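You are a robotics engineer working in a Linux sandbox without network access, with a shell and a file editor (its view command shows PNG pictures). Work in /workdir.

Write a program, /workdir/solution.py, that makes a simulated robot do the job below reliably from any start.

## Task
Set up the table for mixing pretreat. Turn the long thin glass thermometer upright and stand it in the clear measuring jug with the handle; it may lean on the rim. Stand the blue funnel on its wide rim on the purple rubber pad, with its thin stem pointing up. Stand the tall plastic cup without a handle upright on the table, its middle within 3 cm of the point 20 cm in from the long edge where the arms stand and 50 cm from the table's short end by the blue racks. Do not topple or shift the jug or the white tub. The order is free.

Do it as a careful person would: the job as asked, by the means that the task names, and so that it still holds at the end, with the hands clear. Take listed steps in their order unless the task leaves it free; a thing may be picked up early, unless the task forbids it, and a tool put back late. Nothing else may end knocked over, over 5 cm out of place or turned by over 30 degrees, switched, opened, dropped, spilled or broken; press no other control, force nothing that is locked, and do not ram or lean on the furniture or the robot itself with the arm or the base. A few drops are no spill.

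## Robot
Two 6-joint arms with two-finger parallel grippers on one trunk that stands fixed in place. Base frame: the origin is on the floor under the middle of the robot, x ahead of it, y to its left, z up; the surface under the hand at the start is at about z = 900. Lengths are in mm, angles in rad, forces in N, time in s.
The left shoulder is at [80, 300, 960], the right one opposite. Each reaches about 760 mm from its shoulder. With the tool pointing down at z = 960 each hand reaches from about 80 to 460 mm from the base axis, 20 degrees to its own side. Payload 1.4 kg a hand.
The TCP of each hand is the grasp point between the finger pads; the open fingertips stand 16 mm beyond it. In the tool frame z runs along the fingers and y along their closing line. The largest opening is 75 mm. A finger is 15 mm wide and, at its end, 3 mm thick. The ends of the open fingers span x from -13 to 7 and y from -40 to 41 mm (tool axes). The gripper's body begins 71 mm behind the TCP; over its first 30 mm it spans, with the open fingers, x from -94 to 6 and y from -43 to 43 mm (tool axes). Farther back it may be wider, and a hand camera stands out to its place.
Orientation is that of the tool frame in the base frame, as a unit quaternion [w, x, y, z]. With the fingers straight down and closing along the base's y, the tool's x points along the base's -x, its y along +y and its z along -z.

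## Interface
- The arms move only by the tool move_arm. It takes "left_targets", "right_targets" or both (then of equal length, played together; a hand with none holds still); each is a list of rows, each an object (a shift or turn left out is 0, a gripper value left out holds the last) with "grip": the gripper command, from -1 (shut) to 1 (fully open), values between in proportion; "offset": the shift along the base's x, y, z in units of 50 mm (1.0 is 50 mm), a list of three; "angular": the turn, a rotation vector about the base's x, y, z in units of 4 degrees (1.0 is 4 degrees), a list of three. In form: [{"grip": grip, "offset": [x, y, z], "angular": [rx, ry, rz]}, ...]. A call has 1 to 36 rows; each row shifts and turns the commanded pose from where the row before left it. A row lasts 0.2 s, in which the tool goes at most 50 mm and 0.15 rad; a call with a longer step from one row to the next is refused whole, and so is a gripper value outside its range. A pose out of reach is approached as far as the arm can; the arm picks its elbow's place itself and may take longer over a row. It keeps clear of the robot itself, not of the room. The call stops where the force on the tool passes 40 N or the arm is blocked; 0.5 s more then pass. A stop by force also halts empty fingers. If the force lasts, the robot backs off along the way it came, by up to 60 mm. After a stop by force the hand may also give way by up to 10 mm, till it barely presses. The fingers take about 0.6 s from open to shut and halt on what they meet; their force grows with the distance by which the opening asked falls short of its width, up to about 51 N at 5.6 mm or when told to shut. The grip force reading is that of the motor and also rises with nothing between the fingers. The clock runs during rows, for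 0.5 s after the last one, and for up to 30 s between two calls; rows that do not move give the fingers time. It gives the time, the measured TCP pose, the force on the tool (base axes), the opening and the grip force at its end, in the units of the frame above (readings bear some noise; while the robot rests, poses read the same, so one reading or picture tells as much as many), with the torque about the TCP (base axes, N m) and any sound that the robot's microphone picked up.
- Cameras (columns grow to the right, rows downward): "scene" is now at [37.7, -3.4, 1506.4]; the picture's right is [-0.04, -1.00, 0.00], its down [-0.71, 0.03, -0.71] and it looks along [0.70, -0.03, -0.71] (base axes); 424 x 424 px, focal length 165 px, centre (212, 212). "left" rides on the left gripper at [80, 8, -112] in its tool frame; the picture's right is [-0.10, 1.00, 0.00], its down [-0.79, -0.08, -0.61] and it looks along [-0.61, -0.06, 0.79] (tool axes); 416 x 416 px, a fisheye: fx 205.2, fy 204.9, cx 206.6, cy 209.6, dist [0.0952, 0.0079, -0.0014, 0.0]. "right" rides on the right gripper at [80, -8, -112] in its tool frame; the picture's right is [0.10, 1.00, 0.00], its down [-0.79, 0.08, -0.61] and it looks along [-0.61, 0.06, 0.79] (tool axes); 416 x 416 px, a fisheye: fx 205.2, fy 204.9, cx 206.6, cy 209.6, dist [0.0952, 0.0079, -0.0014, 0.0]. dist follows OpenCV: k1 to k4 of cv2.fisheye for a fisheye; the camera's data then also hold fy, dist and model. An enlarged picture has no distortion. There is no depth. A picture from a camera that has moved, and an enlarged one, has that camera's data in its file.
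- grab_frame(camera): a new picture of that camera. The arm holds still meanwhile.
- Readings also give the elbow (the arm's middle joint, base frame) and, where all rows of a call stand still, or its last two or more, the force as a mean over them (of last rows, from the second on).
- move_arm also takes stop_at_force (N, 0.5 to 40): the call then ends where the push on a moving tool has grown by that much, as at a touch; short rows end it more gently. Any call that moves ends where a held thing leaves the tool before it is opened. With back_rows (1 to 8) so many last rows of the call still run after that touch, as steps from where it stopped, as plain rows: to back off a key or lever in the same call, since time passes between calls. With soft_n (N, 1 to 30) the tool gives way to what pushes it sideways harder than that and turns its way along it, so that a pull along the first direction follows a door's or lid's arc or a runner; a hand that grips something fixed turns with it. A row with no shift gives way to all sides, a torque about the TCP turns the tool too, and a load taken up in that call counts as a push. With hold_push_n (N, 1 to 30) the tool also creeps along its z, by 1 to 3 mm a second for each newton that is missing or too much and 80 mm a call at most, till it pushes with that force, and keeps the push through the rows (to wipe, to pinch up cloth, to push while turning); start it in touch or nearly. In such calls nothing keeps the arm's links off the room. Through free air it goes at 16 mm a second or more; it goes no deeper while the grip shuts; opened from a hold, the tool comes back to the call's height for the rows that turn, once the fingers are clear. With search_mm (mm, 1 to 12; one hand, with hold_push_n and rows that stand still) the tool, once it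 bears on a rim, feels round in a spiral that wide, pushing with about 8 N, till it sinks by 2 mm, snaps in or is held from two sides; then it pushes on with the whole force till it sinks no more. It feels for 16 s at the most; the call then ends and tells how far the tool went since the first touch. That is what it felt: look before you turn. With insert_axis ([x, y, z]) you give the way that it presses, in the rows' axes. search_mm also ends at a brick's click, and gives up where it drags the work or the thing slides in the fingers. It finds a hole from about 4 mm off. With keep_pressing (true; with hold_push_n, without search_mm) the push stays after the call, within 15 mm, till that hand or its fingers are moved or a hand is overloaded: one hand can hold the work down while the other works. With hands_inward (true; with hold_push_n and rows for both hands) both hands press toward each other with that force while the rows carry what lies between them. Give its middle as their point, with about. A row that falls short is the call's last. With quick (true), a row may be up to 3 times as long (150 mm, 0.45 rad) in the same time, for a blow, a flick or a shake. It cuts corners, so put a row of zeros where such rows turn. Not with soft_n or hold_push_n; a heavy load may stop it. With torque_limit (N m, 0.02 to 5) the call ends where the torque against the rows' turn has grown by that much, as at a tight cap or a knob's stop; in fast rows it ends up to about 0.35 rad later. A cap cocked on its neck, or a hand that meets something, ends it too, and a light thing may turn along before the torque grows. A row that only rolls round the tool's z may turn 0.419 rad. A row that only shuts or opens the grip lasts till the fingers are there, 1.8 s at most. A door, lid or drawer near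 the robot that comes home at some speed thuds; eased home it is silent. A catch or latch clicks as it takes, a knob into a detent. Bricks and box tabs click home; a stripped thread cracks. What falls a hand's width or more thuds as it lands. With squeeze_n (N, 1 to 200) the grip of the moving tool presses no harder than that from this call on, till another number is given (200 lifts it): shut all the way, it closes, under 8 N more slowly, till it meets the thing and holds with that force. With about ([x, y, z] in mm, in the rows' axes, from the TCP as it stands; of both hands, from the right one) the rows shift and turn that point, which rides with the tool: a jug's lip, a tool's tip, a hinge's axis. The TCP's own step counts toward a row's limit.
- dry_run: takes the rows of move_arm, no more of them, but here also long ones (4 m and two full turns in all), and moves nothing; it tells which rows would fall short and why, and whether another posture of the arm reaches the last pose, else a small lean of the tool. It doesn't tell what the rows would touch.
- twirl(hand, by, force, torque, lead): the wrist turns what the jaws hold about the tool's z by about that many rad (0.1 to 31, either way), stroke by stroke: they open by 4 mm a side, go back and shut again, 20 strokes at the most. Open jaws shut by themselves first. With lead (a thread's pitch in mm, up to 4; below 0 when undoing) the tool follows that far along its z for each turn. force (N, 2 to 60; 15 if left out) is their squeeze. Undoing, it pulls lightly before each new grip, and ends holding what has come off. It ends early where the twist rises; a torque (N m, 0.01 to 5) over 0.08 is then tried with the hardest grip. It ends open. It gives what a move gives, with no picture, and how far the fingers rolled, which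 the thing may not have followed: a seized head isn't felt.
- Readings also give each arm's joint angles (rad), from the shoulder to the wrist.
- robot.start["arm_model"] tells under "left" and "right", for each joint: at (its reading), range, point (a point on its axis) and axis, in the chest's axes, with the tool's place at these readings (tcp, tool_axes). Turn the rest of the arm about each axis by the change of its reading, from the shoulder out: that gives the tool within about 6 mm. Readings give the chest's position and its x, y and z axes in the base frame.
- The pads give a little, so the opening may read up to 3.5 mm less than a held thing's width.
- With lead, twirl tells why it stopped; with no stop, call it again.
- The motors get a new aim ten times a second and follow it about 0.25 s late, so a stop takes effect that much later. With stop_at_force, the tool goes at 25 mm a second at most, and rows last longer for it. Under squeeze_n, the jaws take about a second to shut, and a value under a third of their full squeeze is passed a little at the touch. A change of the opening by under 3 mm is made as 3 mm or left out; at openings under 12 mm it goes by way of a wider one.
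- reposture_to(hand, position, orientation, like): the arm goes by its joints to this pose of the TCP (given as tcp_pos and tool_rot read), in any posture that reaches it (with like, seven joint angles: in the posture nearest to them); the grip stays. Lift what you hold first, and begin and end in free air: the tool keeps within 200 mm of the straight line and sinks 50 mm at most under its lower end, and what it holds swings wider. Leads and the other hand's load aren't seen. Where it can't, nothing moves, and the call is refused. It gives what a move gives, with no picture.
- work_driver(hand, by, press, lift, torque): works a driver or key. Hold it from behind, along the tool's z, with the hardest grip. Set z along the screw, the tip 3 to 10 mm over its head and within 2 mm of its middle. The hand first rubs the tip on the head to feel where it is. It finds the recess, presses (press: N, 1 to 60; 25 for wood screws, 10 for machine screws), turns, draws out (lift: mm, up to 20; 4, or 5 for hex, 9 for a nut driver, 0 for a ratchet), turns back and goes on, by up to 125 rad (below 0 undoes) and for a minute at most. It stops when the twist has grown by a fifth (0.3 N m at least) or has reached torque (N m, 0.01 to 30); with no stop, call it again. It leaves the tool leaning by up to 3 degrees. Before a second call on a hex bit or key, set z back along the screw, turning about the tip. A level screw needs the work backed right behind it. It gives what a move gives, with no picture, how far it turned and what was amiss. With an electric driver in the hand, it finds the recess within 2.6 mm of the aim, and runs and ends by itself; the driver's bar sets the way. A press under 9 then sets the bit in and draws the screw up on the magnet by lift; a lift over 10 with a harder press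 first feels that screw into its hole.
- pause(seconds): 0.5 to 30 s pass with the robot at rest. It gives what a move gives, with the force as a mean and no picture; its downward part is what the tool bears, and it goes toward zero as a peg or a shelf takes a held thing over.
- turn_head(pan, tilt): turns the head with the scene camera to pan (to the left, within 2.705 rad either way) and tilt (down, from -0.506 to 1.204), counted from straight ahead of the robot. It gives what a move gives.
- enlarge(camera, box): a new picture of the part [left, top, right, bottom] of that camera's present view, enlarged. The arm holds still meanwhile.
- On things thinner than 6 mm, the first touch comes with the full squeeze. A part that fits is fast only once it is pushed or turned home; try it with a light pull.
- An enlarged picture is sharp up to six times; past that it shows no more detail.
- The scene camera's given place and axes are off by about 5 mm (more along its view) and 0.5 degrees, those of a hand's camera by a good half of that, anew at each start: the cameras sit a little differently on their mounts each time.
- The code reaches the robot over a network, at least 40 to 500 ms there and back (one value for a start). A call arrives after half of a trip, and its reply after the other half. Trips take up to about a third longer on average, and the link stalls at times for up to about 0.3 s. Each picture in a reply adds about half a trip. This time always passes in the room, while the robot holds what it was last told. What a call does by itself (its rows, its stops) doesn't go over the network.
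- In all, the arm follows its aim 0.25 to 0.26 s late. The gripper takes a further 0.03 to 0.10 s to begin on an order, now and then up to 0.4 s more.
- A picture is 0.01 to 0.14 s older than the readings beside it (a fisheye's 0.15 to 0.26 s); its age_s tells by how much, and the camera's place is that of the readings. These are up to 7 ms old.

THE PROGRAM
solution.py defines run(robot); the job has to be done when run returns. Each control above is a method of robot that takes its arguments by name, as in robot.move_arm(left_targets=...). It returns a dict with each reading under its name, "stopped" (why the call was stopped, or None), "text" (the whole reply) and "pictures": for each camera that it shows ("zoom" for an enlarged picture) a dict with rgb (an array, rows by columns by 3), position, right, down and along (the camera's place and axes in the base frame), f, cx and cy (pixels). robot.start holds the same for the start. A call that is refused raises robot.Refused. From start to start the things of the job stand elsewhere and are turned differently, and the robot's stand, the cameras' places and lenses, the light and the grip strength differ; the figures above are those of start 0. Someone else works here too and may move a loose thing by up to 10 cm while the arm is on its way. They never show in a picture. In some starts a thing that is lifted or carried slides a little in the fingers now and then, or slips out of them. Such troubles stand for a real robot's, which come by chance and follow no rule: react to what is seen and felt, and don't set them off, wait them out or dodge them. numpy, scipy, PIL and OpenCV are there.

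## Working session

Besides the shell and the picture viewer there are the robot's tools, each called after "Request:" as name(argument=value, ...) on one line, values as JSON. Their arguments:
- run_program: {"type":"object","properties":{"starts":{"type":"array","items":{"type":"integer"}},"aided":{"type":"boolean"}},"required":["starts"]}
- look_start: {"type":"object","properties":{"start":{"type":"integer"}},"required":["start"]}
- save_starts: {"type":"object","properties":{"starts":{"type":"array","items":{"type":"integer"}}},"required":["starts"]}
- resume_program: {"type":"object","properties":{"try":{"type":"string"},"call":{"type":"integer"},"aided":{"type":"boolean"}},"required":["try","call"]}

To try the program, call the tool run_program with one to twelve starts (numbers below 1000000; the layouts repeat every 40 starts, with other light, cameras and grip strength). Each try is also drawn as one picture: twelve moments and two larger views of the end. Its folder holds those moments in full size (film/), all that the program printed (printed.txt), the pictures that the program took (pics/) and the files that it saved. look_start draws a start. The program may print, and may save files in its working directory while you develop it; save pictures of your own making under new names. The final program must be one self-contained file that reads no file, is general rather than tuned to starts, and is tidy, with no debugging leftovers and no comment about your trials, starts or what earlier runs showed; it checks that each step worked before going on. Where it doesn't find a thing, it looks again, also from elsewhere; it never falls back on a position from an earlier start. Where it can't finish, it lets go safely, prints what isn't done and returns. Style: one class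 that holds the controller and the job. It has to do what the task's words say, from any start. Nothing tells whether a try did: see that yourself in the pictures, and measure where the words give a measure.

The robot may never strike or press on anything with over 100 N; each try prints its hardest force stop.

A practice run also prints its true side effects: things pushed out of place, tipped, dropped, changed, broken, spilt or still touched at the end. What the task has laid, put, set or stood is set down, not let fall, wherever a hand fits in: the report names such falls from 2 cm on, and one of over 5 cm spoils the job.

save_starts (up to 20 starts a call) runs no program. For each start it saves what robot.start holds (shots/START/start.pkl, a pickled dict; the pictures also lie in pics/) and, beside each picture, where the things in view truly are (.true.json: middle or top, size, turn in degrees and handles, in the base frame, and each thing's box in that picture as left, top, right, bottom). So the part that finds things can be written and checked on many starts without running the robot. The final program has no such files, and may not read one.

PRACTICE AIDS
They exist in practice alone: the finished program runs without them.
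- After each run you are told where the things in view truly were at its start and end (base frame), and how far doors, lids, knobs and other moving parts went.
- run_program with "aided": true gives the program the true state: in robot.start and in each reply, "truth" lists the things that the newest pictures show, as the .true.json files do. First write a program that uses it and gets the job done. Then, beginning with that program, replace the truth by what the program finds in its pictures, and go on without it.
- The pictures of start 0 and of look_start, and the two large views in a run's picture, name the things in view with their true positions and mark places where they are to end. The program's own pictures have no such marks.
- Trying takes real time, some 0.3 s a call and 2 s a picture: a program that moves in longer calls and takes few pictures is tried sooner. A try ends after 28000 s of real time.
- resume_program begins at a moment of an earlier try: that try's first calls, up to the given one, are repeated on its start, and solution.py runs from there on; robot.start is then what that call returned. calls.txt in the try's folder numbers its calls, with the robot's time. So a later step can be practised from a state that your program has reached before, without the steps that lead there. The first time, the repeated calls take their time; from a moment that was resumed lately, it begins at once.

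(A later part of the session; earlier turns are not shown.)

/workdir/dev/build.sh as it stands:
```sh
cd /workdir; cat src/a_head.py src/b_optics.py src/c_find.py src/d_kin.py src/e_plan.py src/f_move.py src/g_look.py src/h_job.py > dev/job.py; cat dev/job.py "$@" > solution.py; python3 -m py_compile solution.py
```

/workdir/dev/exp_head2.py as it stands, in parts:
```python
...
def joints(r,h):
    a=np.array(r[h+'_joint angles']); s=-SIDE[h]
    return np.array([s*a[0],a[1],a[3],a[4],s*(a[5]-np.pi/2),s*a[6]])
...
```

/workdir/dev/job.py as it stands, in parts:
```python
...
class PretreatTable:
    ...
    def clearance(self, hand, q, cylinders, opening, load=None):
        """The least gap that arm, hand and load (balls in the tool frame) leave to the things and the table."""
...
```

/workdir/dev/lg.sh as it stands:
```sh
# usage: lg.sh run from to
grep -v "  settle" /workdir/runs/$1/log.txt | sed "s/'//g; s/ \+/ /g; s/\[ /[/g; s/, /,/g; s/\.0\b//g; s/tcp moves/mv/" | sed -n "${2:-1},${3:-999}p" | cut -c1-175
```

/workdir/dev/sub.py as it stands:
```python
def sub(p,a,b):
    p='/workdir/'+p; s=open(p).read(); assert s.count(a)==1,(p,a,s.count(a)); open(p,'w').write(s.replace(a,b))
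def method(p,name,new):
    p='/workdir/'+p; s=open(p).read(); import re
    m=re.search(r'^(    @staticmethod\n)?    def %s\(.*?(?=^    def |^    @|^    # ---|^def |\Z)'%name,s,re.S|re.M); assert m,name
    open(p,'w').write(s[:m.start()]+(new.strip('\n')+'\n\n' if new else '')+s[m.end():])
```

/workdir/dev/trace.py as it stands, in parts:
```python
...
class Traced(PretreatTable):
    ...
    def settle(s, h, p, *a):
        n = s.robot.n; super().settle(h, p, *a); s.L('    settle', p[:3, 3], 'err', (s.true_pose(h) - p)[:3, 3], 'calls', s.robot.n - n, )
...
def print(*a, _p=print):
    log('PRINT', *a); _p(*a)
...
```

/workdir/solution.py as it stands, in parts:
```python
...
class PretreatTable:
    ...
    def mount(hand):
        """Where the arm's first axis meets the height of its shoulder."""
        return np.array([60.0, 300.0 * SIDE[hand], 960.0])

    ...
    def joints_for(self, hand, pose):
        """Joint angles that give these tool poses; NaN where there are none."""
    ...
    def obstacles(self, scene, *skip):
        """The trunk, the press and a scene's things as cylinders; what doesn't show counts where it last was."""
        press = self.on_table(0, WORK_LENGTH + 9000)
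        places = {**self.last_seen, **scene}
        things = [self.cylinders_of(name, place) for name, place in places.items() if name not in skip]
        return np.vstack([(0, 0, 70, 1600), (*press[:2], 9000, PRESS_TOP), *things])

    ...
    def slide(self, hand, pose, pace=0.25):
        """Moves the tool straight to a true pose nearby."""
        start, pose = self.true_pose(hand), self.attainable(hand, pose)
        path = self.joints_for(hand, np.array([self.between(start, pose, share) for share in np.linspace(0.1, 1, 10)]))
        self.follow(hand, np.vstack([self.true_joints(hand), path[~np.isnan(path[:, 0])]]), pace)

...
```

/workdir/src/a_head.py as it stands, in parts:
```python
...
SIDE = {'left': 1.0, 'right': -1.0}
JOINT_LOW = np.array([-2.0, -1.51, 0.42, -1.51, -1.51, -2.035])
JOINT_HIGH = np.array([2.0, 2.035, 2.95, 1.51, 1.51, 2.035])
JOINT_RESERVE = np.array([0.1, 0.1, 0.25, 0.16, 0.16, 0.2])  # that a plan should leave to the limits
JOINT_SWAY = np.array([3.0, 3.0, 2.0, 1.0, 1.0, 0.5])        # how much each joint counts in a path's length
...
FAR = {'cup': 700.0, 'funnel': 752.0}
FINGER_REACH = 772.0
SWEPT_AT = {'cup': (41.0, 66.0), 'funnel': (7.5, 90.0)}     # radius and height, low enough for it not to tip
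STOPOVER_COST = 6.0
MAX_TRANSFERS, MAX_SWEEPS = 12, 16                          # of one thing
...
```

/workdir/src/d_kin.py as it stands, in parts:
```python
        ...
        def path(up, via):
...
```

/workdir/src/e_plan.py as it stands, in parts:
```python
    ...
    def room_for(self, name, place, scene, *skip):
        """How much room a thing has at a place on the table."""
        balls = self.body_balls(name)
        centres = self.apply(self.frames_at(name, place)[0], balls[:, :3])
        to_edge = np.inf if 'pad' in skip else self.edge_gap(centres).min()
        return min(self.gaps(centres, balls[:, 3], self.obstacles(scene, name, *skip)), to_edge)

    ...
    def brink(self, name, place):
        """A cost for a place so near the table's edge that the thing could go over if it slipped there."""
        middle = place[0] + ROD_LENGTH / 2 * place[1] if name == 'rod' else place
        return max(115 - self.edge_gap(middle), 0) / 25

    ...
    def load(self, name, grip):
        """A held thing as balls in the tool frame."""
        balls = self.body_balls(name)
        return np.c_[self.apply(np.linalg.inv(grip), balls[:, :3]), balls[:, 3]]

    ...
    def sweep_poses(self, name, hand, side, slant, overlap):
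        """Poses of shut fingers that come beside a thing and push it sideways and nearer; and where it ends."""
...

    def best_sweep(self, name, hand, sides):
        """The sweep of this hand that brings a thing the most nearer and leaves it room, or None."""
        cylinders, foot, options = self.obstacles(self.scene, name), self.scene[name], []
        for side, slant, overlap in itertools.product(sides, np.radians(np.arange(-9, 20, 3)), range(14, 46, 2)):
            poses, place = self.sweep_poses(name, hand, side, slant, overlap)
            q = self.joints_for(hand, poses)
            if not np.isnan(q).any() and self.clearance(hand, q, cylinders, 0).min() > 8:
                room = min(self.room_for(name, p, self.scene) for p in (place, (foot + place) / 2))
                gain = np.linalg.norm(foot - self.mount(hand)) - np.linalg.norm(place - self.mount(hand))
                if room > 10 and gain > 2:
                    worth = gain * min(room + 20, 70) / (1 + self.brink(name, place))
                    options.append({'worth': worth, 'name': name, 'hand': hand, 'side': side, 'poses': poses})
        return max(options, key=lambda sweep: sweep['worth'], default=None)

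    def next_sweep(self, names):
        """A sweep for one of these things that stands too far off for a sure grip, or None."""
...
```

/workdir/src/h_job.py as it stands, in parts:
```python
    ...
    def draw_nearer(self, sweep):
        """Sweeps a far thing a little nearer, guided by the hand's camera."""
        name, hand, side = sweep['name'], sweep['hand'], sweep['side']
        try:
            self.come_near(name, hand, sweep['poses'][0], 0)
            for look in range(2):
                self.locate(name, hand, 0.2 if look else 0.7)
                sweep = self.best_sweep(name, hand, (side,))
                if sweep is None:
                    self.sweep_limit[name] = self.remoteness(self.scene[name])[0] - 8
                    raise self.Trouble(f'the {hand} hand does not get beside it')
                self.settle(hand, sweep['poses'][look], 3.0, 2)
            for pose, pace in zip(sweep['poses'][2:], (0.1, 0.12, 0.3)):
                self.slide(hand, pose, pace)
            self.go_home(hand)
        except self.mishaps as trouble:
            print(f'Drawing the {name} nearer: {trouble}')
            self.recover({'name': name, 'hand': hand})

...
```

```bash
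cd /workdir && cp -r src src_bak_048 && python3 - <<'E'
import sys; sys.path.insert(0,'dev')
from sub import *
sub('src/a_head.py',"JOINT_LOW = np.array([-2.0, -1.51, 0.42, -1.51, -1.51, -2.035])","JOINT_LOW = np.array([-2.0, -1.51, 0.53, -1.51, -1.51, -2.035])     # with a straighter elbow the arm swings")
sub('src/a_head.py',"[0.1, 0.1, 0.25, 0.16, 0.16, 0.2]","[0.1, 0.1, 0.17, 0.16, 0.16, 0.2]")
E
sh dev/build.sh dev/trace.py; sed -n 140,229p src/d_kin.py; head -30 dev/t13.py; (time python3 dev/t43.py > dev/t43_after.txt) 2>&1 | grep real; diff dev/t43_before.txt dev/t43_after.txt
```

```text
                travel = np.append(0, np.linalg.norm(moves, axis=1).cumsum())
                needed = np.minimum(np.minimum(gaps[0] + 0.1 * travel, gaps[-1] + 0.1 * (travel[-1] - travel)) - 4, 22)
                if (gaps >= needed).all():
                    return path
                if gaps.min() > 4 and (gaps - needed).min() > best_gap:
                    best, best_gap = path, (gaps - needed).min()
        return best

    @staticmethod
    def through(stops, step):
        """Points at most about one step apart on the straight lines through the stops."""
        legs = [np.linspace(a, b, int(np.nan_to_num(np.abs((b - a) / step).max())) + 2)[1:]
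                for a, b in zip(stops, stops[1:])]
        return np.vstack([stops[0], *legs])

    def free_path(self, hand, start, end, cylinders, opening, load=None):
        """Joint angles from start to end, by way of higher poses where the direct way isn't clear."""
        def escapes(q):
            pose = self.tool_pose(hand, q)
            ways = [self.joints_for(hand, self.drawn_back(hand, pose, up, back))
                    for up, back in ((50, 20), (100, 50), (30, 90), (170, 90), (100, 0))]
            return [[]] + [[way] for way in ways if not np.isnan(way[0])]

        def length(stops):
            return (np.abs(np.diff(stops, axis=0)) * JOINT_SWAY).sum() + 0.2 * len(stops)

        high = [np.array([base, *shape, *wrist]) for base in (start[0], end[0], start[0] + 0.5, start[0] - 0.5)
                for shape in (HOME[1:4], LOOKOUT, (0.3, 0.6, 1.2), (0.2, 0.9, 0.6))
                for wrist in (start[4:], end[4:])]
        middles = [[]] + [[q] for q in high] + [[q, np.append(end[0], q[1:])] for q in high[:8]]
        options = [[start, *a, *b, *c, end] for a, b, c in itertools.product(escapes(start), middles, escapes(end))]
        options.sort(key=length)
        return self.clearest(hand, (self.through(stops, 0.04) for stops in options), cylinders, opening, load)

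    def low_path(self, hand, start, end, cylinders, load):
        """Joint angles from start to end that keep the load low and well over the table, in case it slips; or None."""
        def risk(q):
            middle = self.apply(self.tool_pose(hand, q), load[:, :3]).mean(-2)
            height = middle[..., 2] - TABLE_Z
            overhang = np.maximum(80 + height / 2 - self.edge_gap(middle), 0)
            tight = np.maximum(55 - self.clearance(hand, q, cylinders, 10, load), 0)
            return 0.3 + (height / 100) ** 2 + (overhang / 30) ** 2 + (tight / 8) ** 2 + self.strain(q).sum(-1)

        def toil(bends):
            """The path's squared steps, weighed by their risk, and how that sum changes with each bend."""
            q = guess + tents @ bends.reshape(-1, 6)
            risks, moves = risk(q + 1e-4 * np.eye(7, 6, -1)[:, None]), np.diff(q, axis=0) * JOINT_SWAY
            weights, squares = risks[0, 1:] + risks[0, :-1], (moves ** 2).sum(1)
            slopes = ((risks[1:] - risks[0]).T[1:-1] / 1e-4 * (squares[1:] + squares[:-1])[:, None]
                      - 2 * JOINT_SWAY * np.diff(weights[:, None] * moves, axis=0))
            return weights @ squares, (tents[1:-1].T @ slopes).ravel()

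        if np.isnan([start, end]).any():
            return None
        plain = self.free_path(hand, start, end, cylinders, 10, load)
        guess = self.through([start, end], 0.04) if plain is None else plain
        tents = np.maximum(1 - np.abs(np.linspace(0, 12, len(guess))[:, None] - np.arange(1, 12)), 0)
        fit = minimize(toil, np.zeros(6 * tents.shape[1]), jac=True, method='L-BFGS-B', options={'maxiter': 100})
        low, high = JOINT_LOW + self.play[hand], JOINT_HIGH + self.play[hand]
        bent = self.through(np.clip(guess + tents @ fit.x.reshape(-1, 6), low, high), 0.04)
        return self.clearest(hand, [path for path in (bent, plain) if path is not None], cylinders, 10, load)

    def level_path(self, hand, start, end, cylinders, load):
        """Joint angles between two poses that differ by a turn about the vertical: as low and short as is clear."""
        a, b = start[:3, 3], end[:3, 3]
        turned = end[:3, :3] @ start[:3, :3].T
        twist = np.arctan2(turned[1, 0], turned[0, 0]) - self.bearing(hand, b) + self.bearing(hand, a)
        roll = self.joints_for(hand, start)[5] - self.joints_for(hand, end)[5]
        twist = (twist - roll + np.pi) % (2 * np.pi) - np.pi + roll

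        def path(up, via):
            level = max(a[2], b[2]) + up
            over_a, over_b = (self.drawn_back(hand, pose, level - pose[2, 3], 0.5 * (level - pose[2, 3]))[:3, 3]
                              for pose in (start, end))
            middle = [] if via is None else [(*via[:2], level, twist / 2)]
            stops = np.array([(*a, 0), (*over_a, 0), *middle, (*over_b, twist), (*b, twist)])
            track = self.through(stops, np.array([15, 15, 15, 0.06]))
            angles = self.bearing(hand, track[:, :3]) - self.bearing(hand, a) + track[:, 3]
            return self.joints_for(hand, self.shift(track[:, :3]) @ self.turn(2, angles) @ self.shift(-a) @ start)

        vias = sorted(self.grid(70, 50), key=lambda p: np.linalg.norm((p - a)[:2]) + np.linalg.norm((p - b)[:2]))
        paths = (path(up, via) for up in (0, 13, 25, 50, 80, 125, 150) for via in [None, *vias[:50]])
        return self.clearest(hand, paths, cylinders, 10, load)

    def grid(self, margin, step):
        """Points on the free part of the table that one of the hands comes near."""
        points = self.on_table(*np.meshgrid(np.arange(margin, TABLE_DEPTH - margin, step),
                                            np.arange(margin, WORK_LENGTH - margin, step))).reshape(-1, 3)
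        return points[np.min([np.linalg.norm(points - self.mount(hand), axis=1) for hand in SIDE], axis=0) < 700]

import sys,glob,pickle,time,json,collections,numpy as np
np.set_printoptions(precision=1,suppress=True,linewidth=200)
exec(''.join(open('src/'+f).read() for f in ('a_head.py','b_optics.py','c_find.py','d_kin.py','e_plan.py')))
PretreatTable.is_done=lambda s,n:(np.linalg.norm(s.scene[n]-s.on_table(200,500))<21 if n=='cup' else s.pad_gap(s.scene['pad'],s.scene[n])<-24)
PretreatTable.view_round=lambda *a:None; PretreatTable.find_handle=lambda s,*a:s.true_handle
def make(s):
    T={}
    for c in ('scene','left','right'):
        for t in json.load(open(f'shots/{s}/pics/000_{c}.true.json'))['things']: T.setdefault(t['name'],t)
    J=PretreatTable.__new__(PretreatTable); J.play={h:np.zeros(6) for h in SIDE}; J.inward=np.array([1.,0,0]); J.last_seen={}; J.laid={n:[] for n in TASKS}; J.handle=None; J.sweep_limit=dict.fromkeys(FAR,FINGER_REACH)
    far=T.get('white table far end'); J.corner=(np.array(far.get('top',far.get('centre')))+[-380,520,0]) if far else np.array([300,500,900.])
    way=lambda n:J.heading(np.radians(T[n]['yaw']))
    def c(n,back=0,z=900): p=np.array(T[n]['centre'])-back*way(n); p[2]=z; return p
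    J.scene={'cup':c('plastic cup'),'funnel':c('funnel',10),'jug':c('measuring jug',15),'tub':c('white ink tub'),'pad':(c('rubber pad',0,912),way('rubber pad')),'rod':(c('lab thermometer',150,905),way('lab thermometer'))}
    J.true_handle=J.heading(np.radians(T['measuring jug']['yaw']+np.array([-5,5])))
    J.grips={};J.grip_costs={}
    for n in ('cup','funnel','rod'):
        J.grips[n],J.grip_costs[n]=map(np.array,zip(*getattr(J,n+'_grips')()))
    J.mistrust={(n,h):np.zeros(len(J.grips[n])) for n in J.grips for h in SIDE}
    return J
def sim(s):
    J=make(s); names=('cup','funnel','rod'); t0=time.time(); o=[]
    for k in range(7):
        if not names: break
        while w:=J.next_sweep([n for n in names if n in FAR]):
            n,h=w['name'],w['hand']; P=w['poses']; v=(P[3]-P[2])[:2,3]; u=J.unit(P[0][:2,2]); lat=np.array([-u[1],u[0]])*w['side']; L=v@lat
            J.scene[n]=J.scene[n]+np.append(L*lat-0.33*L*u,0); o.append('%s%+d %.0f'%(n[0].upper(),w['side'],np.hypot(*(J.scene[n]-J.mount(h))[:2])))
        m=J.next_transfer(names)
        if m is None: o.append('STUCK '+','.join(names)); break
        n,h=m['name'],m['hand']; G=m['grip']; dest=J.destination(n,J.scene); final=dest is not None and np.allclose(np.hstack(dest),np.hstack(m['place'])); jug=final and n=='rod'
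real	7m50.887s
3c3
< 2 sw | sw | sw | sw | sw | r* | c H43 E114 L451 t25 | f H57 E226 L245 t22 | r
---
> 2 sw | sw | sw | sw | sw | r* | c H43 E200 L339 t21 | f H57 E226 L245 t22 | r
16,18c16,18
< 15 sw | sw | f H57 E148 L448 t0 | r* | r | c H30 E190 L357 t25
< 16 sw | sw | f H57 E221 L299 t31 | r* | c H30 E189 L214 t21 | r
< 17 sw | sw | sw | sw | sw | r | c H30 E191 L242 t25 | f H57 E145 L302 t4
---
> 15 sw | sw | f* H45 E303 L203 t7 | f H57 E133 L240 t31 | r* | r | c H30 E191 L364 t25
> 16 sw | sw | f H57 E232 L291 t31 | r* | c H80 E165 L480 t17 | r
> 17 sw | sw | sw | sw | sw | f H57 E121 L502 t0 | r | c H30 E190 L245 t17
20c20
< 19 sw | f H57 E109 L406 t14 | c H30 E189 L328 t21 | r
---
> 19 sw | f H57 E109 L406 t14 | c H30 E189 L333 t17 | r
23,27c23,27
< 22 sw | RAKE | f H57 E65 L508 t4 | c* H30 E99 L335 t21 | c H29 E164 L100 t39 | r* | r
< 23 sw | sw | sw | sw | sw | sw | r* | r | c H30 E175 L382 t21 | f H57 E180 L573 t4
< 24 sw | sw | f H57 E171 L399 t22 | c H30 E189 L236 t21 | r* | r
< 25 sw | r* | c H30 E179 L394 t25 | f H57 E207 L371 t0 | r
< 26 sw | sw | sw | sw | sw | sw | f H57 E209 L256 t14 | r* | r | c H43 E166 L389 t21
---
> 22 sw | RAKE | f H57 E65 L502 t4 | c* H30 E99 L335 t21 | c H29 E164 L100 t39 | r* | r
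> 23 sw | sw | sw | sw | sw | sw | r* | r | c H30 E163 L400 t21 | f H57 E180 L563 t0
> 24 sw | sw | f H57 E171 L399 t22 | c H30 E189 L240 t21 | r* | r
> 25 sw | r* | c H30 E175 L398 t21 | f H57 E207 L371 t0 | r
> 26 sw | sw | sw | sw | sw | sw | sw | f H57 E209 L256 t14 | r* | r | c H80 E116 L600 t25
29,31c29,31
< 28 RAKE | f* H45 E117 L399 t4 | f H57 E107 L215 t31 | r* | c H30 E189 L211 t25 | r
< 29 sw | r* | c H43 E150 L400 t21 | f H57 E95 L263 t14 | r
< 30 sw | f H57 E169 L350 t7 | r* | r | c H30 E189 L324 t25
---
> 28 RAKE | f* H45 E117 L399 t4 | f H57 E107 L215 t31 | r* | c H30 E189 L211 t21 | r
> 29 sw | f H57 E95 L327 t7 | r* | c H30 E151 L357 t17 | r
> 30 sw | f H57 E169 L350 t7 | r* | r | c H30 E189 L312 t25
34c34
< 33 sw | r* | c H43 E180 L406 t21 | f H57 E203 L206 t31 | r
---
> 33 sw | r* | c H43 E185 L405 t21 | f H57 E203 L206 t31 | r
36c36
< 35 f* H45 E118 L378 t14 | f H57 E108 L209 t31 | r* | r | c H30 E190 L308 t21
---
> 35 f* H45 E118 L378 t14 | f H57 E108 L209 t31 | r* | r | c H30 E191 L308 t21
38c38
< 37 sw | sw | sw | RAKE | f H57 E93 L330 t7 | r* | c* H30 E112 L323 t21 | c H29 E164 L100 t39 | r
---
> 37 sw | sw | sw | RAKE | f H57 E93 L330 t7 | r* | c* H30 E117 L324 t21 | c H29 E164 L100 t39 | r
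```

```bash
cd /workdir && grep -h "gauge" runs/04[4-8]_*/log.txt | sed 's/.*gauge //' | cut -d']' -f1 | tr -d '[' | awk '{printf "%s ", $4}'; echo; grep -n "strain" src/*.py; grep -n "def effort" -A14 src/e_plan.py; cat > dev/t52.py <<'E'
import pickle, sys, glob, numpy as np
for d in sorted(glob.glob('runs/04[4-8]_*')+glob.glob('runs/03[6-9]_*')+glob.glob('runs/041_*')):
    try: j=pickle.load(open(d+'/joints.pkl','rb'))
    except Exception: continue
    o=[(n,round(float(qa[2]),2),round(w)) for n,h,q0,qa,q1,f,w in j if qa[2]<0.53 and w>2]
    if o: print(d,o)
E
python3 dev/t52.py
```

```text
1.1 -2.7 5.6 -0.7 -0. -0.2 -0.4 -0.4 0.8 1.2 5. -2. -0. -3.6 2. 4.5 -2.4 -2.9 2.7 -0.9 -3.8 0.3 3.9 0.3 -1.9 0.6 4.6 -0.8 2. -1.5 -0.4 1.7 3.7 -1.4 -0.8 4.8 0.6 -1.6 -2.1 -5.3 -2.1 -2.2 2.6 1.7 -2.4 5.5 1.3 0.9 1. 1.3 3. 
src/d_kin.py:73:    def strain(q):
src/d_kin.py:181:            return 0.3 + (height / 100) ** 2 + (overhang / 30) ** 2 + (tight / 8) ** 2 + self.strain(q).sum(-1)
src/e_plan.py:71:        strain = self.strain(q).max(0).sum(-1)
src/e_plan.py:73:        costs[reached] = np.where(gap > 6, (np.maximum(30 - gap, 0) / 12) ** 2 + strain + twist, np.inf)
66:    def effort(self, hand, q, cylinders, opening):
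67-        """The cost of each series of postures (q by step, series and joint); inf where the arm lacks reach or room."""
68-        costs, reached = np.full(q.shape[1], np.inf), ~np.isnan(q).any((0, 2))
69-        q = q[:, reached]
70-        gap = self.clearance(hand, q, cylinders, opening).min(0)
71-        strain = self.strain(q).max(0).sum(-1)
72-        twist = np.maximum(0.8 - q[0, :, 2], 0) + q[0, :, 4] ** 2 + 0.1 * q[0, :, 5] ** 2
73-        costs[reached] = np.where(gap > 6, (np.maximum(30 - gap, 0) / 12) ** 2 + strain + twist, np.inf)
74-        return costs
75-
76-    def rate(self, name, hand, frames, grips, cylinders, in_jug=False):
77-        """For each grip, the cost of using it in the best of the frames (inf if in none), and that frame."""
78-        costs = np.full((len(grips), len(frames)), np.inf)
79-        g, f = np.nonzero(~np.isnan(self.joints_for(hand, frames @ grips[:, None])[..., 0]))
80-        q = np.stack([self.joints_for(hand, pose) for pose in self.key_poses(name, hand, frames[f], grips[g], in_jug)])
runs/039_start86 [(116, 0.45, 36), (204, 0.45, 36), (206, 0.5, 36)]
runs/039_start99 [(87, 0.47, 28), (88, 0.47, 28), (89, 0.47, 28), (116, 0.46, 28), (117, 0.46, 28)]
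runs/047_start2030 [(114, 0.51, 36), (115, 0.51, 36), (132, 0.45, 10)]
runs/047_start2039 [(52, 0.47, 36), (117, 0.48, 10)]
runs/047_start2069 [(120, 0.48, 4)]
runs/048_start4002 [(116, 0.52, 36)]
runs/048_start4015 [(71, 0.48, 15), (72, 0.48, 15)]
runs/048_start4016 [(121, 0.45, 28), (122, 0.45, 28), (128, 0.5, 5), (129, 0.5, 5)]
runs/048_start4024 [(205, 0.44, 37)]
runs/048_start4025 [(97, 0.47, 50), (98, 0.47, 50)]
runs/048_start4026 [(252, 0.5, 36)]
runs/048_start4028 [(152, 0.53, 28), (156, 0.51, 6), (157, 0.51, 6), (158, 0.51, 6)]
runs/048_start4037 [(85, 0.49, 36)]
```

```bash
cd /workdir && cp src_bak_048/a_head.py src/a_head.py && python3 - <<'E'
import sys; sys.path.insert(0,'dev')
from sub import *
sub('src/a_head.py',"FINGER_REACH = 772.0\n","FINGER_REACH = 772.0\nCALM_ELBOW = 0.53               # with a straighter elbow the arm may begin to swing\n")
sub('src/e_plan.py',"            if not np.isnan(q).any() and self.clearance(hand, q, cylinders, 0).min() > 8:","            if ((q - self.play[hand])[:, 2] > CALM_ELBOW).all() and self.clearance(hand, q, cylinders, 0).min() > 8:")
E
sh dev/build.sh dev/trace.py; (time python3 dev/t43.py > dev/t43_after.txt) 2>&1 | grep real; diff dev/t43_before.txt dev/t43_after.txt
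```

```text
real	7m40.789s
3c3
< 2 sw | sw | sw | sw | sw | r* | c H43 E114 L451 t25 | f H57 E226 L245 t22 | r
---
> 2 sw | sw | sw | sw | sw | r* | c H43 E200 L339 t21 | f H57 E226 L245 t22 | r
16,18c16,18
< 15 sw | sw | f H57 E148 L448 t0 | r* | r | c H30 E190 L357 t25
< 16 sw | sw | f H57 E221 L299 t31 | r* | c H30 E189 L214 t21 | r
< 17 sw | sw | sw | sw | sw | r | c H30 E191 L242 t25 | f H57 E145 L302 t4
---
> 15 sw | sw | f H57 E148 L448 t0 | r* | r | c H30 E190 L365 t25
> 16 sw | sw | f H57 E232 L291 t31 | r* | c H55 E177 L448 t21 | r
> 17 sw | sw | sw | sw | sw | f H57 E121 L502 t0 | r | c H30 E191 L245 t21
20c20
< 19 sw | f H57 E109 L406 t14 | c H30 E189 L328 t21 | r
---
> 19 sw | f H57 E109 L406 t14 | c H30 E189 L333 t21 | r
23,27c23,27
< 22 sw | RAKE | f H57 E65 L508 t4 | c* H30 E99 L335 t21 | c H29 E164 L100 t39 | r* | r
< 23 sw | sw | sw | sw | sw | sw | r* | r | c H30 E175 L382 t21 | f H57 E180 L573 t4
< 24 sw | sw | f H57 E171 L399 t22 | c H30 E189 L236 t21 | r* | r
< 25 sw | r* | c H30 E179 L394 t25 | f H57 E207 L371 t0 | r
< 26 sw | sw | sw | sw | sw | sw | f H57 E209 L256 t14 | r* | r | c H43 E166 L389 t21
---
> 22 sw | RAKE | f H57 E65 L502 t4 | c* H30 E99 L335 t21 | c H29 E164 L100 t39 | r* | r
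> 23 sw | sw | sw | sw | sw | sw | r* | r | c H30 E163 L400 t21 | f H57 E180 L563 t0
> 24 sw | sw | f H57 E171 L399 t22 | c H30 E189 L240 t21 | r* | r
> 25 sw | r* | c H30 E175 L398 t25 | f H57 E207 L371 t0 | r
> 26 sw | sw | sw | sw | sw | sw | sw | f H57 E209 L256 t14 | r* | r | c H80 E112 L624 t25
30,31c30,31
< 29 sw | r* | c H43 E150 L400 t21 | f H57 E95 L263 t14 | r
< 30 sw | f H57 E169 L350 t7 | r* | r | c H30 E189 L324 t25
---
> 29 sw | r* | f H57 E95 L327 t14 | c H30 E153 L358 t21 | r
> 30 sw | f H57 E169 L350 t7 | r* | r | c H30 E189 L312 t25
34c34
< 33 sw | r* | c H43 E180 L406 t21 | f H57 E203 L206 t31 | r
---
> 33 sw | r* | c H43 E183 L400 t21 | f H57 E203 L206 t31 | r
38c38
< 37 sw | sw | sw | RAKE | f H57 E93 L330 t7 | r* | c* H30 E112 L323 t21 | c H29 E164 L100 t39 | r
---
> 37 sw | sw | sw | RAKE | f H57 E93 L330 t7 | r* | c* H30 E117 L324 t21 | c H29 E164 L100 t39 | r
```

```bash
cd /workdir && sh dev/lg.sh 048_start4026 | grep -v "sight\|touch\|held\|shut" | cut -c1-200
```

```text
#15 25s gauge left [0.1 -1.7 1.7 -1. -2.7 -2.7] [95. 98. 96.]
#19 35s gauge right [0.4 2.4 -2.4 3.2 2.6 -3.4] [97. 82. 97.]
#24 40s SURVEY {pad: [625,182,912,-62,79,0],rod: [524,-113,905,-29,96,0],funnel: [688,-62,900],cup: [831,291,900],jug: [503,-325,900],tub: [934,-7,900]} []
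#24 40s SWEEP cup left -1 worth 5 D 771
#39 68s SURVEY {pad: [625,182,912,-62,79,0],rod: [524,-113,905,-29,96,0],funnel: [688,-62,900],cup: [830,269,900],jug: [503,-325,900],tub: [934,-7,900]} []
#39 68s SWEEP cup left -1 worth 5 D 771
#54 97s SURVEY {pad: [625,182,912,-62,79,0],rod: [524,-113,905,-29,96,0],funnel: [688,-62,900],cup: [827,246,900],jug: [503,-325,900],tub: [934,-7,900]} []
#54 97s SWEEP cup left -1 worth 6 D 769
#70 126s SURVEY {pad: [625,182,912,-62,79,0],rod: [524,-113,905,-29,96,0],funnel: [688,-62,900],cup: [823,228,900],jug: [503,-325,900],tub: [934,-7,900]} []
#70 126s SWEEP cup left 1 worth 7 D 766
#86 157s SURVEY {pad: [625,182,912,-62,79,0],rod: [524,-113,905,-29,96,0],funnel: [688,-62,900],cup: [824,257,900],jug: [503,-325,900],tub: [934,-7,900]} []
#86 157s SWEEP cup left -1 worth 7 D 765
#103 186s SURVEY {pad: [626,182,912,-62,79,0],rod: [524,-113,905,-29,96,0],funnel: [688,-62,900],cup: [819,234,900],jug: [503,-325,900],tub: [934,-7,900]} []
#103 186s SWEEP cup left 1 worth 8 D 762
#118 216s SURVEY {pad: [625,182,912,-62,79,0],rod: [524,-113,905,-29,96,0],funnel: [688,-62,900],cup: [817,262,900],jug: [503,-325,900],tub: [934,-7,900]} []
#118 216s SWEEP cup left -1 worth 10 D 758
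#133 246s SURVEY {pad: [625,182,912,-62,79,0],rod: [524,-113,905,-29,96,0],funnel: [688,-62,900],cup: [809,226,900],jug: [503,-325,900],tub: [934,-7,900]} []
#133 246s SWEEP cup left 1 worth 12 D 752
#148 276s SURVEY {pad: [625,182,912,-62,79,0],rod: [524,-113,905,-29,96,0],funnel: [688,-62,900],cup: [804,263,900],jug: [503,-325,900],tub: [934,-7,900]} []
#148 276s SWEEP cup left -1 worth 16 D 745
#164 307s SURVEY {pad: [625,182,912,-62,79,0],rod: [524,-113,905,-29,96,0],funnel: [688,-62,900],cup: [790,213,900],jug: [503,-325,900],tub: [934,-7,900]} []
#164 307s SWEEP cup left 1 worth 20 D 735
#179 339s SURVEY {pad: [625,182,912,-62,79,0],rod: [524,-113,905,-29,96,0],funnel: [688,-62,900],cup: [781,271,900],jug: [503,-325,900],tub: [934,-7,900]} []
#179 339s SWEEP cup left -1 worth 19 D 722
#195 369s SURVEY {pad: [625,182,912,-62,79,0],rod: [524,-113,905,-29,96,0],funnel: [688,-62,900],cup: [760,232,900],jug: [503,-325,900],tub: [934,-7,900]} []
#195 369s SWEEP cup left 1 worth 31 D 703
#211 402s SURVEY {pad: [625,182,912,-62,79,0],rod: [524,-113,905,-29,96,0],funnel: [688,-62,900],cup: [741,272,900],jug: [503,-325,900],tub: [934,-7,900]} []
#211 402s MAKE funnel left cost 0.9 tilt 14 [-1.9 0. 106.5] to [625. 182.1 912. ]
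#239 454s SURVEY {pad: [626,180,912,-62,79,0],rod: [524,-113,905,-29,96,0],funnel: [620,176,912],cup: [741,272,900],jug: [503,-325,900],tub: [934,-7,900]} [funnel]
#239 454s MAKE rod left cost 1.5 tilt 62 [211.7 -0. 12.7] to [694.6 -119.8 905. -0.9 0.5 0. ]
PRINT Moving the rod: the left hand does not see the rod where it was
#245 469s RECOVER None []
#250 476s SURVEY {pad: [626,180,912,-62,79,0],rod: [599,-164,905,-30,96,0],funnel: [620,176,912],cup: [741,272,900],jug: [503,-325,900],tub: [934,-7,900]} [funnel]
#250 476s MAKE rod left cost 1.7 tilt 62 [236.7 -0. 12.7] to [694.6 -119.8 905. -0.9 0.5 0. ]
#275 518s SURVEY {pad: [626,180,912,-62,79,0],rod: [690,-124,905,-87,50,0],funnel: [620,176,912],cup: [741,272,900],jug: [503,-325,900],tub: [934,-7,900]} [funnel]
#275 518s MAKE rod right cost 2.9 tilt 75 [232.9 1.7 12.4] to [502.6 -324.7 900. 0. 0. 1. ]
#293 558s jug at [502.1 -324.2] [-0.6 0.5] 
#294 558s rod [-5.9 11.8 -10.3] [-1.8 -0.8] 2 end-jug [12.6 19.8 182.4] way [-2.9 7.6] mid [510.3 -293. 1231.9] 
#298 561s rod [2.1 -1.3 0.9] [-0. 0.1] 2 end-jug [1.7 -0.5 193.5] way [-1.3 10.1] mid [501.9 -309.6 1242.7] 
#305 572s rod [-0.7 6.5 5.4] [-0.4 0.8] 2 end-jug [7.1 15.1 3. ] way [-4.5 10.9] mid [502.4 -292.9 1052. ] 
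#320 586s SURVEY {pad: [626,180,912,-62,79,0],funnel: [620,176,912],cup: [741,272,900],jug: [503,-325,900],tub: [934,-7,900],rod: [503,-325,900,-7,16,98]} [funnel,rod]
#320 586s MAKE cup left cost 2.8 tilt 26 [-0.1 -47.1 138.2] to [531.2 45.2 900. ]
#323 596s REVISE 12 11 cost 3.4
#353 636s SURVEY {pad: [626,180,912,-62,79,0],funnel: [620,176,912],cup: [525,47,900],jug: [503,-325,900],tub: [934,-7,900],rod: [503,-325,900,-8,17,98]} [funnel,rod]
#353 636s MAKE cup right cost 0.1 tilt 40 [-4.4 47.1 138.3] to [601.6 -99.6 900. ]
#380 676s SURVEY {pad: [626,180,912,-62,79,0],funnel: [620,176,912],cup: [606,-90,900],jug: [503,-325,900],tub: [934,-7,900],rod: [503,-325,900,-7,16,98]} [cup,funnel,rod]
PRINT The table is set.
```

```bash
cd /workdir && python3 - <<'E'
import sys; sys.path.insert(0,'dev')
from sub import *
method('src/e_plan.py','best_sweep','''    def best_sweep(self, name, hand, sides):
        """The sweep that brings a thing the most nearer and leaves it room, with a calm arm if possible; or None."""
        cylinders, foot, options = self.obstacles(self.scene, name), self.scene[name], []
        for side, slant, overlap in itertools.product(sides, np.radians(np.arange(-9, 20, 3)), range(14, 46, 2)):
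            poses, place = self.sweep_poses(name, hand, side, slant, overlap)
            q = self.joints_for(hand, poses)
            if not np.isnan(q).any() and self.clearance(hand, q, cylinders, 0).min() > 8:
                room = min(self.room_for(name, p, self.scene) for p in (place, (foot + place) / 2))
                gain = np.linalg.norm(foot - self.mount(hand)) - np.linalg.norm(place - self.mount(hand))
                if room > 10 and gain > 2:
                    worth = gain * min(room + 20, 70) / (1 + self.brink(name, place))
                    worth *= 1.0 if (q - self.play[hand])[:, 2].min() > CALM_ELBOW else 0.5
                    options.append({'worth': worth, 'name': name, 'hand': hand, 'side': side, 'poses': poses})
        return max(options, key=lambda sweep: sweep['worth'], default=None)
''')
sub('src/h_job.py',"                self.settle(hand, sweep['poses'][look], 3.0, 2)\n","                self.slide(hand, sweep['poses'][look])\n")
E
sh dev/build.sh dev/trace.py; grep -n "def best_sweep" -B2 -A18 solution.py | head -30
```

```text
1003-        return poses, self.apply(frame, stroke * np.array([[-0.33, side, 0]]))[0]
1004-
1005:    def best_sweep(self, name, hand, sides):
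1006-        """The sweep that brings a thing the most nearer and leaves it room, with a calm arm if possible; or None."""
1007-        cylinders, foot, options = self.obstacles(self.scene, name), self.scene[name], []
1008-        for side, slant, overlap in itertools.product(sides, np.radians(np.arange(-9, 20, 3)), range(14, 46, 2)):
1009-            poses, place = self.sweep_poses(name, hand, side, slant, overlap)
1010-            q = self.joints_for(hand, poses)
1011-            if not np.isnan(q).any() and self.clearance(hand, q, cylinders, 0).min() > 8:
1012-                room = min(self.room_for(name, p, self.scene) for p in (place, (foot + place) / 2))
1013-                gain = np.linalg.norm(foot - self.mount(hand)) - np.linalg.norm(place - self.mount(hand))
1014-                if room > 10 and gain > 2:
1015-                    worth = gain * min(room + 20, 70) / (1 + self.brink(name, place))
1016-                    worth *= 1.0 if (q - self.play[hand])[:, 2].min() > CALM_ELBOW else 0.5
1017-                    options.append({'worth': worth, 'name': name, 'hand': hand, 'side': side, 'poses': poses})
1018-        return max(options, key=lambda sweep: sweep['worth'], default=None)
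1019-
1020-    def next_sweep(self, names):
1021-        """A sweep for one of these things that stands too far off for a sure grip, or None."""
1022-        for name in names:
1023-            distance, hand = self.remoteness(self.scene[name])
```

Request:
run_program(starts=[4024,4026,2042,4017,4023,4037,4015,4016])

```text
start 4024: the program ran to its end; ended at 392 s after 196 calls; force stops 0; side effects: none; picture: runs/050_start4024/film.png
truly, at the start (base frame, mm): lab thermometer middle [463.0, 9.0, 905.0], turned 77.0 degrees; measuring jug middle [662.0, -335.0, 972.0], turned -20.0 degrees; funnel middle [645.0, -52.0, 962.0], turned 96.0 degrees; rubber pad middle [619.0, 329.0, 906.0], turned -60.0 degrees; plastic cup middle [797.0, 325.0, 970.0], turned -170.0 degrees; white table far end top [780.0, -20.0, 900.0], turned 0.0 degrees; white ink tub middle [874.0, -20.0, 954.0], turned -131.0 degrees; sleeve hoop middle [527.0, -604.0, 989.0], turned -16.0 degrees; sleeve hoop middle [543.0, -610.0, 974.0], turned 0.0 degrees
truly, at the end (base frame, mm): lab thermometer middle [606.0, -314.0, 1025.0], turned 146.0 degrees; measuring jug middle [662.0, -335.0, 972.0], turned -20.0 degrees; funnel middle [610.0, 328.0, 974.0], turned 127.0 degrees; rubber pad middle [619.0, 329.0, 906.0], turned -60.0 degrees; plastic cup middle [621.0, -6.0, 970.0], turned 134.0 degrees; white table far end top [780.0, -20.0, 900.0], turned 0.0 degrees; white ink tub middle [874.0, -20.0, 954.0], turned -131.0 degrees; bar clamp middle [422.0, -804.0, 791.0], turned 0.0 degrees
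truly, parts that move: second cuff lock turns from 0 (shut) to 100 (open) degrees: -1 at the start, -1 to -1 on the way, -1 at the end
Drawing the cup nearer: the left hand does not see the cup where it was
Moving the cup: the left arm stopped: stopped in row 10 (left hand): the held thing left the tool; the commanded pose is now the measured one
The table is set.

start 4026: the program ran to its end; ended at 925 s after 503 calls; force stops 0; side effects: none; picture: runs/050_start4026/film.png
truly, at the start (base frame, mm): lab thermometer middle [478.0, 28.0, 905.0], turned 107.0 degrees; measuring jug middle [492.0, -340.0, 972.0], turned -122.0 degrees; funnel middle [683.0, -75.0, 962.0], turned -106.0 degrees; rubber pad middle [627.0, 180.0, 906.0], turned 128.0 degrees; plastic cup middle [831.0, 288.0, 970.0], turned -80.0 degrees; white table far end top [780.0, -120.0, 900.0], turned 0.0 degrees; white ink tub middle [932.0, -11.0, 954.0], turned -90.0 degrees
truly, at the end (base frame, mm): lab thermometer middle [463.0, -363.0, 1053.0], turned -117.0 degrees; measuring jug middle [492.0, -340.0, 972.0], turned -122.0 degrees; funnel middle [619.0, 164.0, 974.0], turned -87.0 degrees; rubber pad middle [627.0, 180.0, 906.0], turned 128.0 degrees; plastic cup middle [601.0, -102.0, 970.0], turned -84.0 degrees; white table far end top [780.0, -120.0, 900.0], turned 0.0 degrees; white ink tub middle [932.0, -11.0, 954.0], turned -90.0 degrees
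Moving the rod: the right hand does not see the rod where it was
Moving the rod: the right arm stopped: stopped in row 9 (right hand): the held thing left the tool; the commanded pose is now the measured one
Moving the rod: the right arm stopped: stopped in row 1 (right hand): the held thing left the tool; the commanded pose is now the measured one
Moving the rod: the right arm stopped: stopped in row 15 (right hand): the held thing left the tool; the commanded pose is now the measured one
The table is set.

start 2042: the program ran to its end; ended at 526 s after 262 calls; force stops 0; side effects: none; picture: runs/050_start2042/film.png
truly, at the start (base frame, mm): lab thermometer middle [666.0, -251.0, 905.0], turned 178.0 degrees; measuring jug middle [452.0, -507.0, 972.0], turned -53.0 degrees; funnel middle [681.0, -100.0, 962.0], turned 97.0 degrees; rubber pad middle [541.0, 85.0, 906.0], turned 104.0 degrees; plastic cup middle [815.0, 185.0, 970.0], turned 56.0 degrees; white table far end top [680.0, -220.0, 900.0], turned 0.0 degrees; white ink tub middle [920.0, -127.0, 954.0], turned 86.0 degrees; sleeve hoop middle [427.0, -804.0, 989.0], turned -16.0 degrees; sleeve hoop middle [443.0, -810.0, 974.0], turned 0.0 degrees
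truly, at the end (base frame, mm): lab thermometer middle [391.0, -492.0, 1051.0], turned 177.0 degrees; measuring jug middle [452.0, -507.0, 972.0], turned -53.0 degrees; funnel middle [530.0, 95.0, 974.0], turned 142.0 degrees; rubber pad middle [541.0, 85.0, 906.0], turned 104.0 degrees; plastic cup middle [508.0, -211.0, 970.0], turned 64.0 degrees; white table far end top [680.0, -220.0, 900.0], turned 0.0 degrees; white ink tub middle [920.0, -127.0, 954.0], turned 86.0 degrees
Moving the rod: the right arm stopped: stopped in row 6 (right hand): the held thing left the tool; the commanded pose is now the measured one
The table is set.

start 4017: the program ran to its end; ended at 491 s after 271 calls; force stops 0; side effects: none; picture: runs/050_start4017/film.png
truly, at the start (base frame, mm): lab thermometer middle [507.0, -211.0, 905.0], turned 78.0 degrees; measuring jug middle [693.0, -313.0, 972.0], turned 112.0 degrees; funnel middle [710.0, -85.0, 962.0], turned 41.0 degrees; rubber pad middle [640.0, 201.0, 906.0], turned -94.0 degrees; plastic cup middle [797.0, 100.0, 970.0], turned 0.0 degrees; white table far end top [730.0, -170.0, 900.0], turned 0.0 degrees; white ink tub middle [1040.0, -100.0, 954.0], turned -23.0 degrees
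truly, at the end (base frame, mm): lab thermometer middle [656.0, -333.0, 1053.0], turned -173.0 degrees; measuring jug middle [700.0, -318.0, 972.0], turned 121.0 degrees; funnel middle [640.0, 206.0, 974.0], turned 66.0 degrees; rubber pad middle [640.0, 201.0, 906.0], turned -94.0 degrees; plastic cup middle [562.0, -154.0, 970.0], turned -89.0 degrees; white table far end top [730.0, -170.0, 900.0], turned 0.0 degrees; white ink tub middle [1040.0, -100.0, 954.0], turned -23.0 degrees
Moving the rod: the thermometer does not come over the middle of the jug
While backing out: the right arm stopped: stopped in row 28 (right hand): the held thing left the tool; the commanded pose is now the measured one
The table is set.

start 4023: the program ran to its end; ended at 482 s after 261 calls; force stops 0; side effects: none; picture: runs/050_start4023/film.png
truly, at the start (base frame, mm): lab thermometer middle [437.0, -204.0, 905.0], turned -132.0 degrees; measuring jug middle [501.0, -494.0, 972.0], turned -5.0 degrees; funnel middle [830.0, -271.0, 962.0], turned 62.0 degrees; rubber pad middle [516.0, 132.0, 906.0], turned -90.0 degrees; plastic cup middle [796.0, 115.0, 970.0], turned 32.0 degrees; white table far end top [680.0, -220.0, 900.0], turned 0.0 degrees; white ink tub middle [1006.0, -31.0, 954.0], turned 98.0 degrees; sleeve hoop middle [427.0, -804.0, 989.0], turned -16.0 degrees; sleeve hoop middle [443.0, -810.0, 974.0], turned 0.0 degrees
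truly, at the end (base frame, mm): lab thermometer middle [448.0, -478.0, 1027.0], turned 150.0 degrees; measuring jug middle [501.0, -494.0, 972.0], turned -5.0 degrees; funnel middle [513.0, 129.0, 974.0], turned 122.0 degrees; rubber pad middle [516.0, 132.0, 906.0], turned -90.0 degrees; plastic cup middle [504.0, -205.0, 970.0], turned -37.0 degrees; white table far end top [680.0, -220.0, 900.0], turned 0.0 degrees; white ink tub middle [1006.0, -31.0, 954.0], turned 98.0 degrees; sleeve hoop middle [427.0, -804.0, 989.0], turned -16.0 degrees
Drawing the cup nearer: the left hand does not see the cup where it was
Moving the rod: the right arm stopped: stopped in row 6 (right hand): the held thing left the tool; the commanded pose is now the measured one
Moving the funnel: the right arm stopped: stopped in row 1 (right hand): the held thing left the tool; the commanded pose is now the measured one
The table is set.

start 4037: the program ran to its end; ended at 461 s after 246 calls; force stops 0; side effects: none; picture: runs/050_start4037/film.png
truly, at the start (base frame, mm): lab thermometer middle [516.0, 0.0, 905.0], turned -148.0 degrees; measuring jug middle [574.0, -373.0, 972.0], turned 119.0 degrees; funnel middle [765.0, 2.0, 962.0], turned -178.0 degrees; rubber pad middle [505.0, 199.0, 906.0], turned 43.0 degrees; plastic cup middle [786.0, 141.0, 970.0], turned -7.0 degrees; white table far end top [780.0, -220.0, 900.0], turned 0.0 degrees; white ink tub middle [952.0, -15.0, 954.0], turned 54.0 degrees
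truly, at the end (base frame, mm): lab thermometer middle [547.0, -404.0, 1028.0], turned -145.0 degrees; measuring jug middle [574.0, -373.0, 972.0], turned 119.0 degrees; funnel middle [491.0, 200.0, 974.0], turned -165.0 degrees; rubber pad middle [505.0, 199.0, 906.0], turned 43.0 degrees; plastic cup middle [600.0, -196.0, 970.0], turned -44.0 degrees; white ink tub middle [952.0, -15.0, 954.0], turned 54.0 degrees
Moving the rod: the right arm stopped: stopped in row 6 (right hand): the held thing left the tool; the commanded pose is now the measured one
Moving the rod: the right arm stopped: stopped in row 11 (right hand): the held thing left the tool; the commanded pose is now the measured one
The table is set.

start 4015: the program ran to its end; ended at 339 s after 168 calls; force stops 0; side effects: none; picture: runs/050_start4015/film.png
truly, at the start (base frame, mm): lab thermometer middle [469.0, 17.0, 905.0], turned -121.0 degrees; measuring jug middle [655.0, -335.0, 972.0], turned 70.0 degrees; funnel middle [788.0, -82.0, 962.0], turned 58.0 degrees; rubber pad middle [579.0, 265.0, 906.0], turned 39.0 degrees; plastic cup middle [746.0, 116.0, 970.0], turned 175.0 degrees; white table far end top [680.0, -120.0, 900.0], turned 0.0 degrees; white ink tub middle [1025.0, -9.0, 954.0], turned 68.0 degrees; sleeve hoop middle [427.0, -704.0, 989.0], turned -16.0 degrees; sleeve hoop middle [443.0, -710.0, 974.0], turned 0.0 degrees; bar clamp middle [322.0, -904.0, 791.0], turned 0.0 degrees
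truly, at the end (base frame, mm): lab thermometer middle [598.0, -349.0, 1053.0], turned -176.0 degrees; measuring jug middle [655.0, -335.0, 972.0], turned 70.0 degrees; funnel middle [579.0, 272.0, 974.0], turned 92.0 degrees; rubber pad middle [579.0, 265.0, 906.0], turned 39.0 degrees; plastic cup middle [506.0, -100.0, 970.0], turned 111.0 degrees; white ink tub middle [1025.0, -9.0, 954.0], turned 68.0 degrees; sleeve hoop middle [427.0, -704.0, 989.0], turned -16.0 degrees; sleeve hoop middle [443.0, -710.0, 974.0], turned 0.0 degrees
truly, parts that move: second cuff lock turns from 0 (shut) to 100 (open) degrees: -1 at the start, -1 to -1 on the way, -1 at the end
The table is set.

start 4016: the program ran to its end; ended at 284 s after 164 calls; force stops 0; side effects: none; picture: runs/050_start4016/film.png
truly, at the start (base frame, mm): lab thermometer middle [464.0, -49.0, 905.0], turned -117.0 degrees; measuring jug middle [450.0, -296.0, 972.0], turned -180.0 degrees; funnel middle [653.0, 25.0, 962.0], turned -43.0 degrees; rubber pad middle [605.0, 318.0, 906.0], turned -25.0 degrees; plastic cup middle [797.0, 249.0, 970.0], turned 58.0 degrees; white table far end top [730.0, 30.0, 900.0], turned 0.0 degrees; white ink tub middle [869.0, 26.0, 954.0], turned 74.0 degrees; sleeve hoop middle [477.0, -554.0, 989.0], turned -16.0 degrees; sleeve hoop middle [493.0, -560.0, 974.0], turned 0.0 degrees; bar clamp middle [372.0, -754.0, 791.0], turned 0.0 degrees; clamp jaw middle [309.0, -754.0, 774.0], slid to 0.5 (shut 0.0, open -105.0); clamp trigger middle [237.0, -754.0, 691.0], turned to -0.0 degrees (shut 0.0, open 24.0); sleeve platen middle [523.0, -759.0, 941.0], turned 0.0 degrees
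truly, at the end (base frame, mm): lab thermometer middle [413.0, -296.0, 1053.0], turned -176.0 degrees; measuring jug middle [450.0, -296.0, 972.0], turned -180.0 degrees; funnel middle [618.0, 312.0, 974.0], turned -17.0 degrees; rubber pad middle [605.0, 318.0, 906.0], turned -25.0 degrees; plastic cup middle [546.0, 42.0, 970.0], turned 28.0 degrees; white ink tub middle [869.0, 26.0, 954.0], turned 74.0 degrees; bar clamp middle [372.0, -754.0, 791.0], turned 0.0 degrees
truly, parts that move: clamp jaw slides from 0 (shut) to -105 (open) mm: 0.5 at the start, 0.5 to 0.5 on the way, 0.5 at the end; clamp trigger turns from 0 (shut) to 24 (open) degrees: -0 at the start, -0 to -0 on the way, -0 at the end
Drawing the cup nearer: the left hand does not see the cup where it was
The table is set.
```

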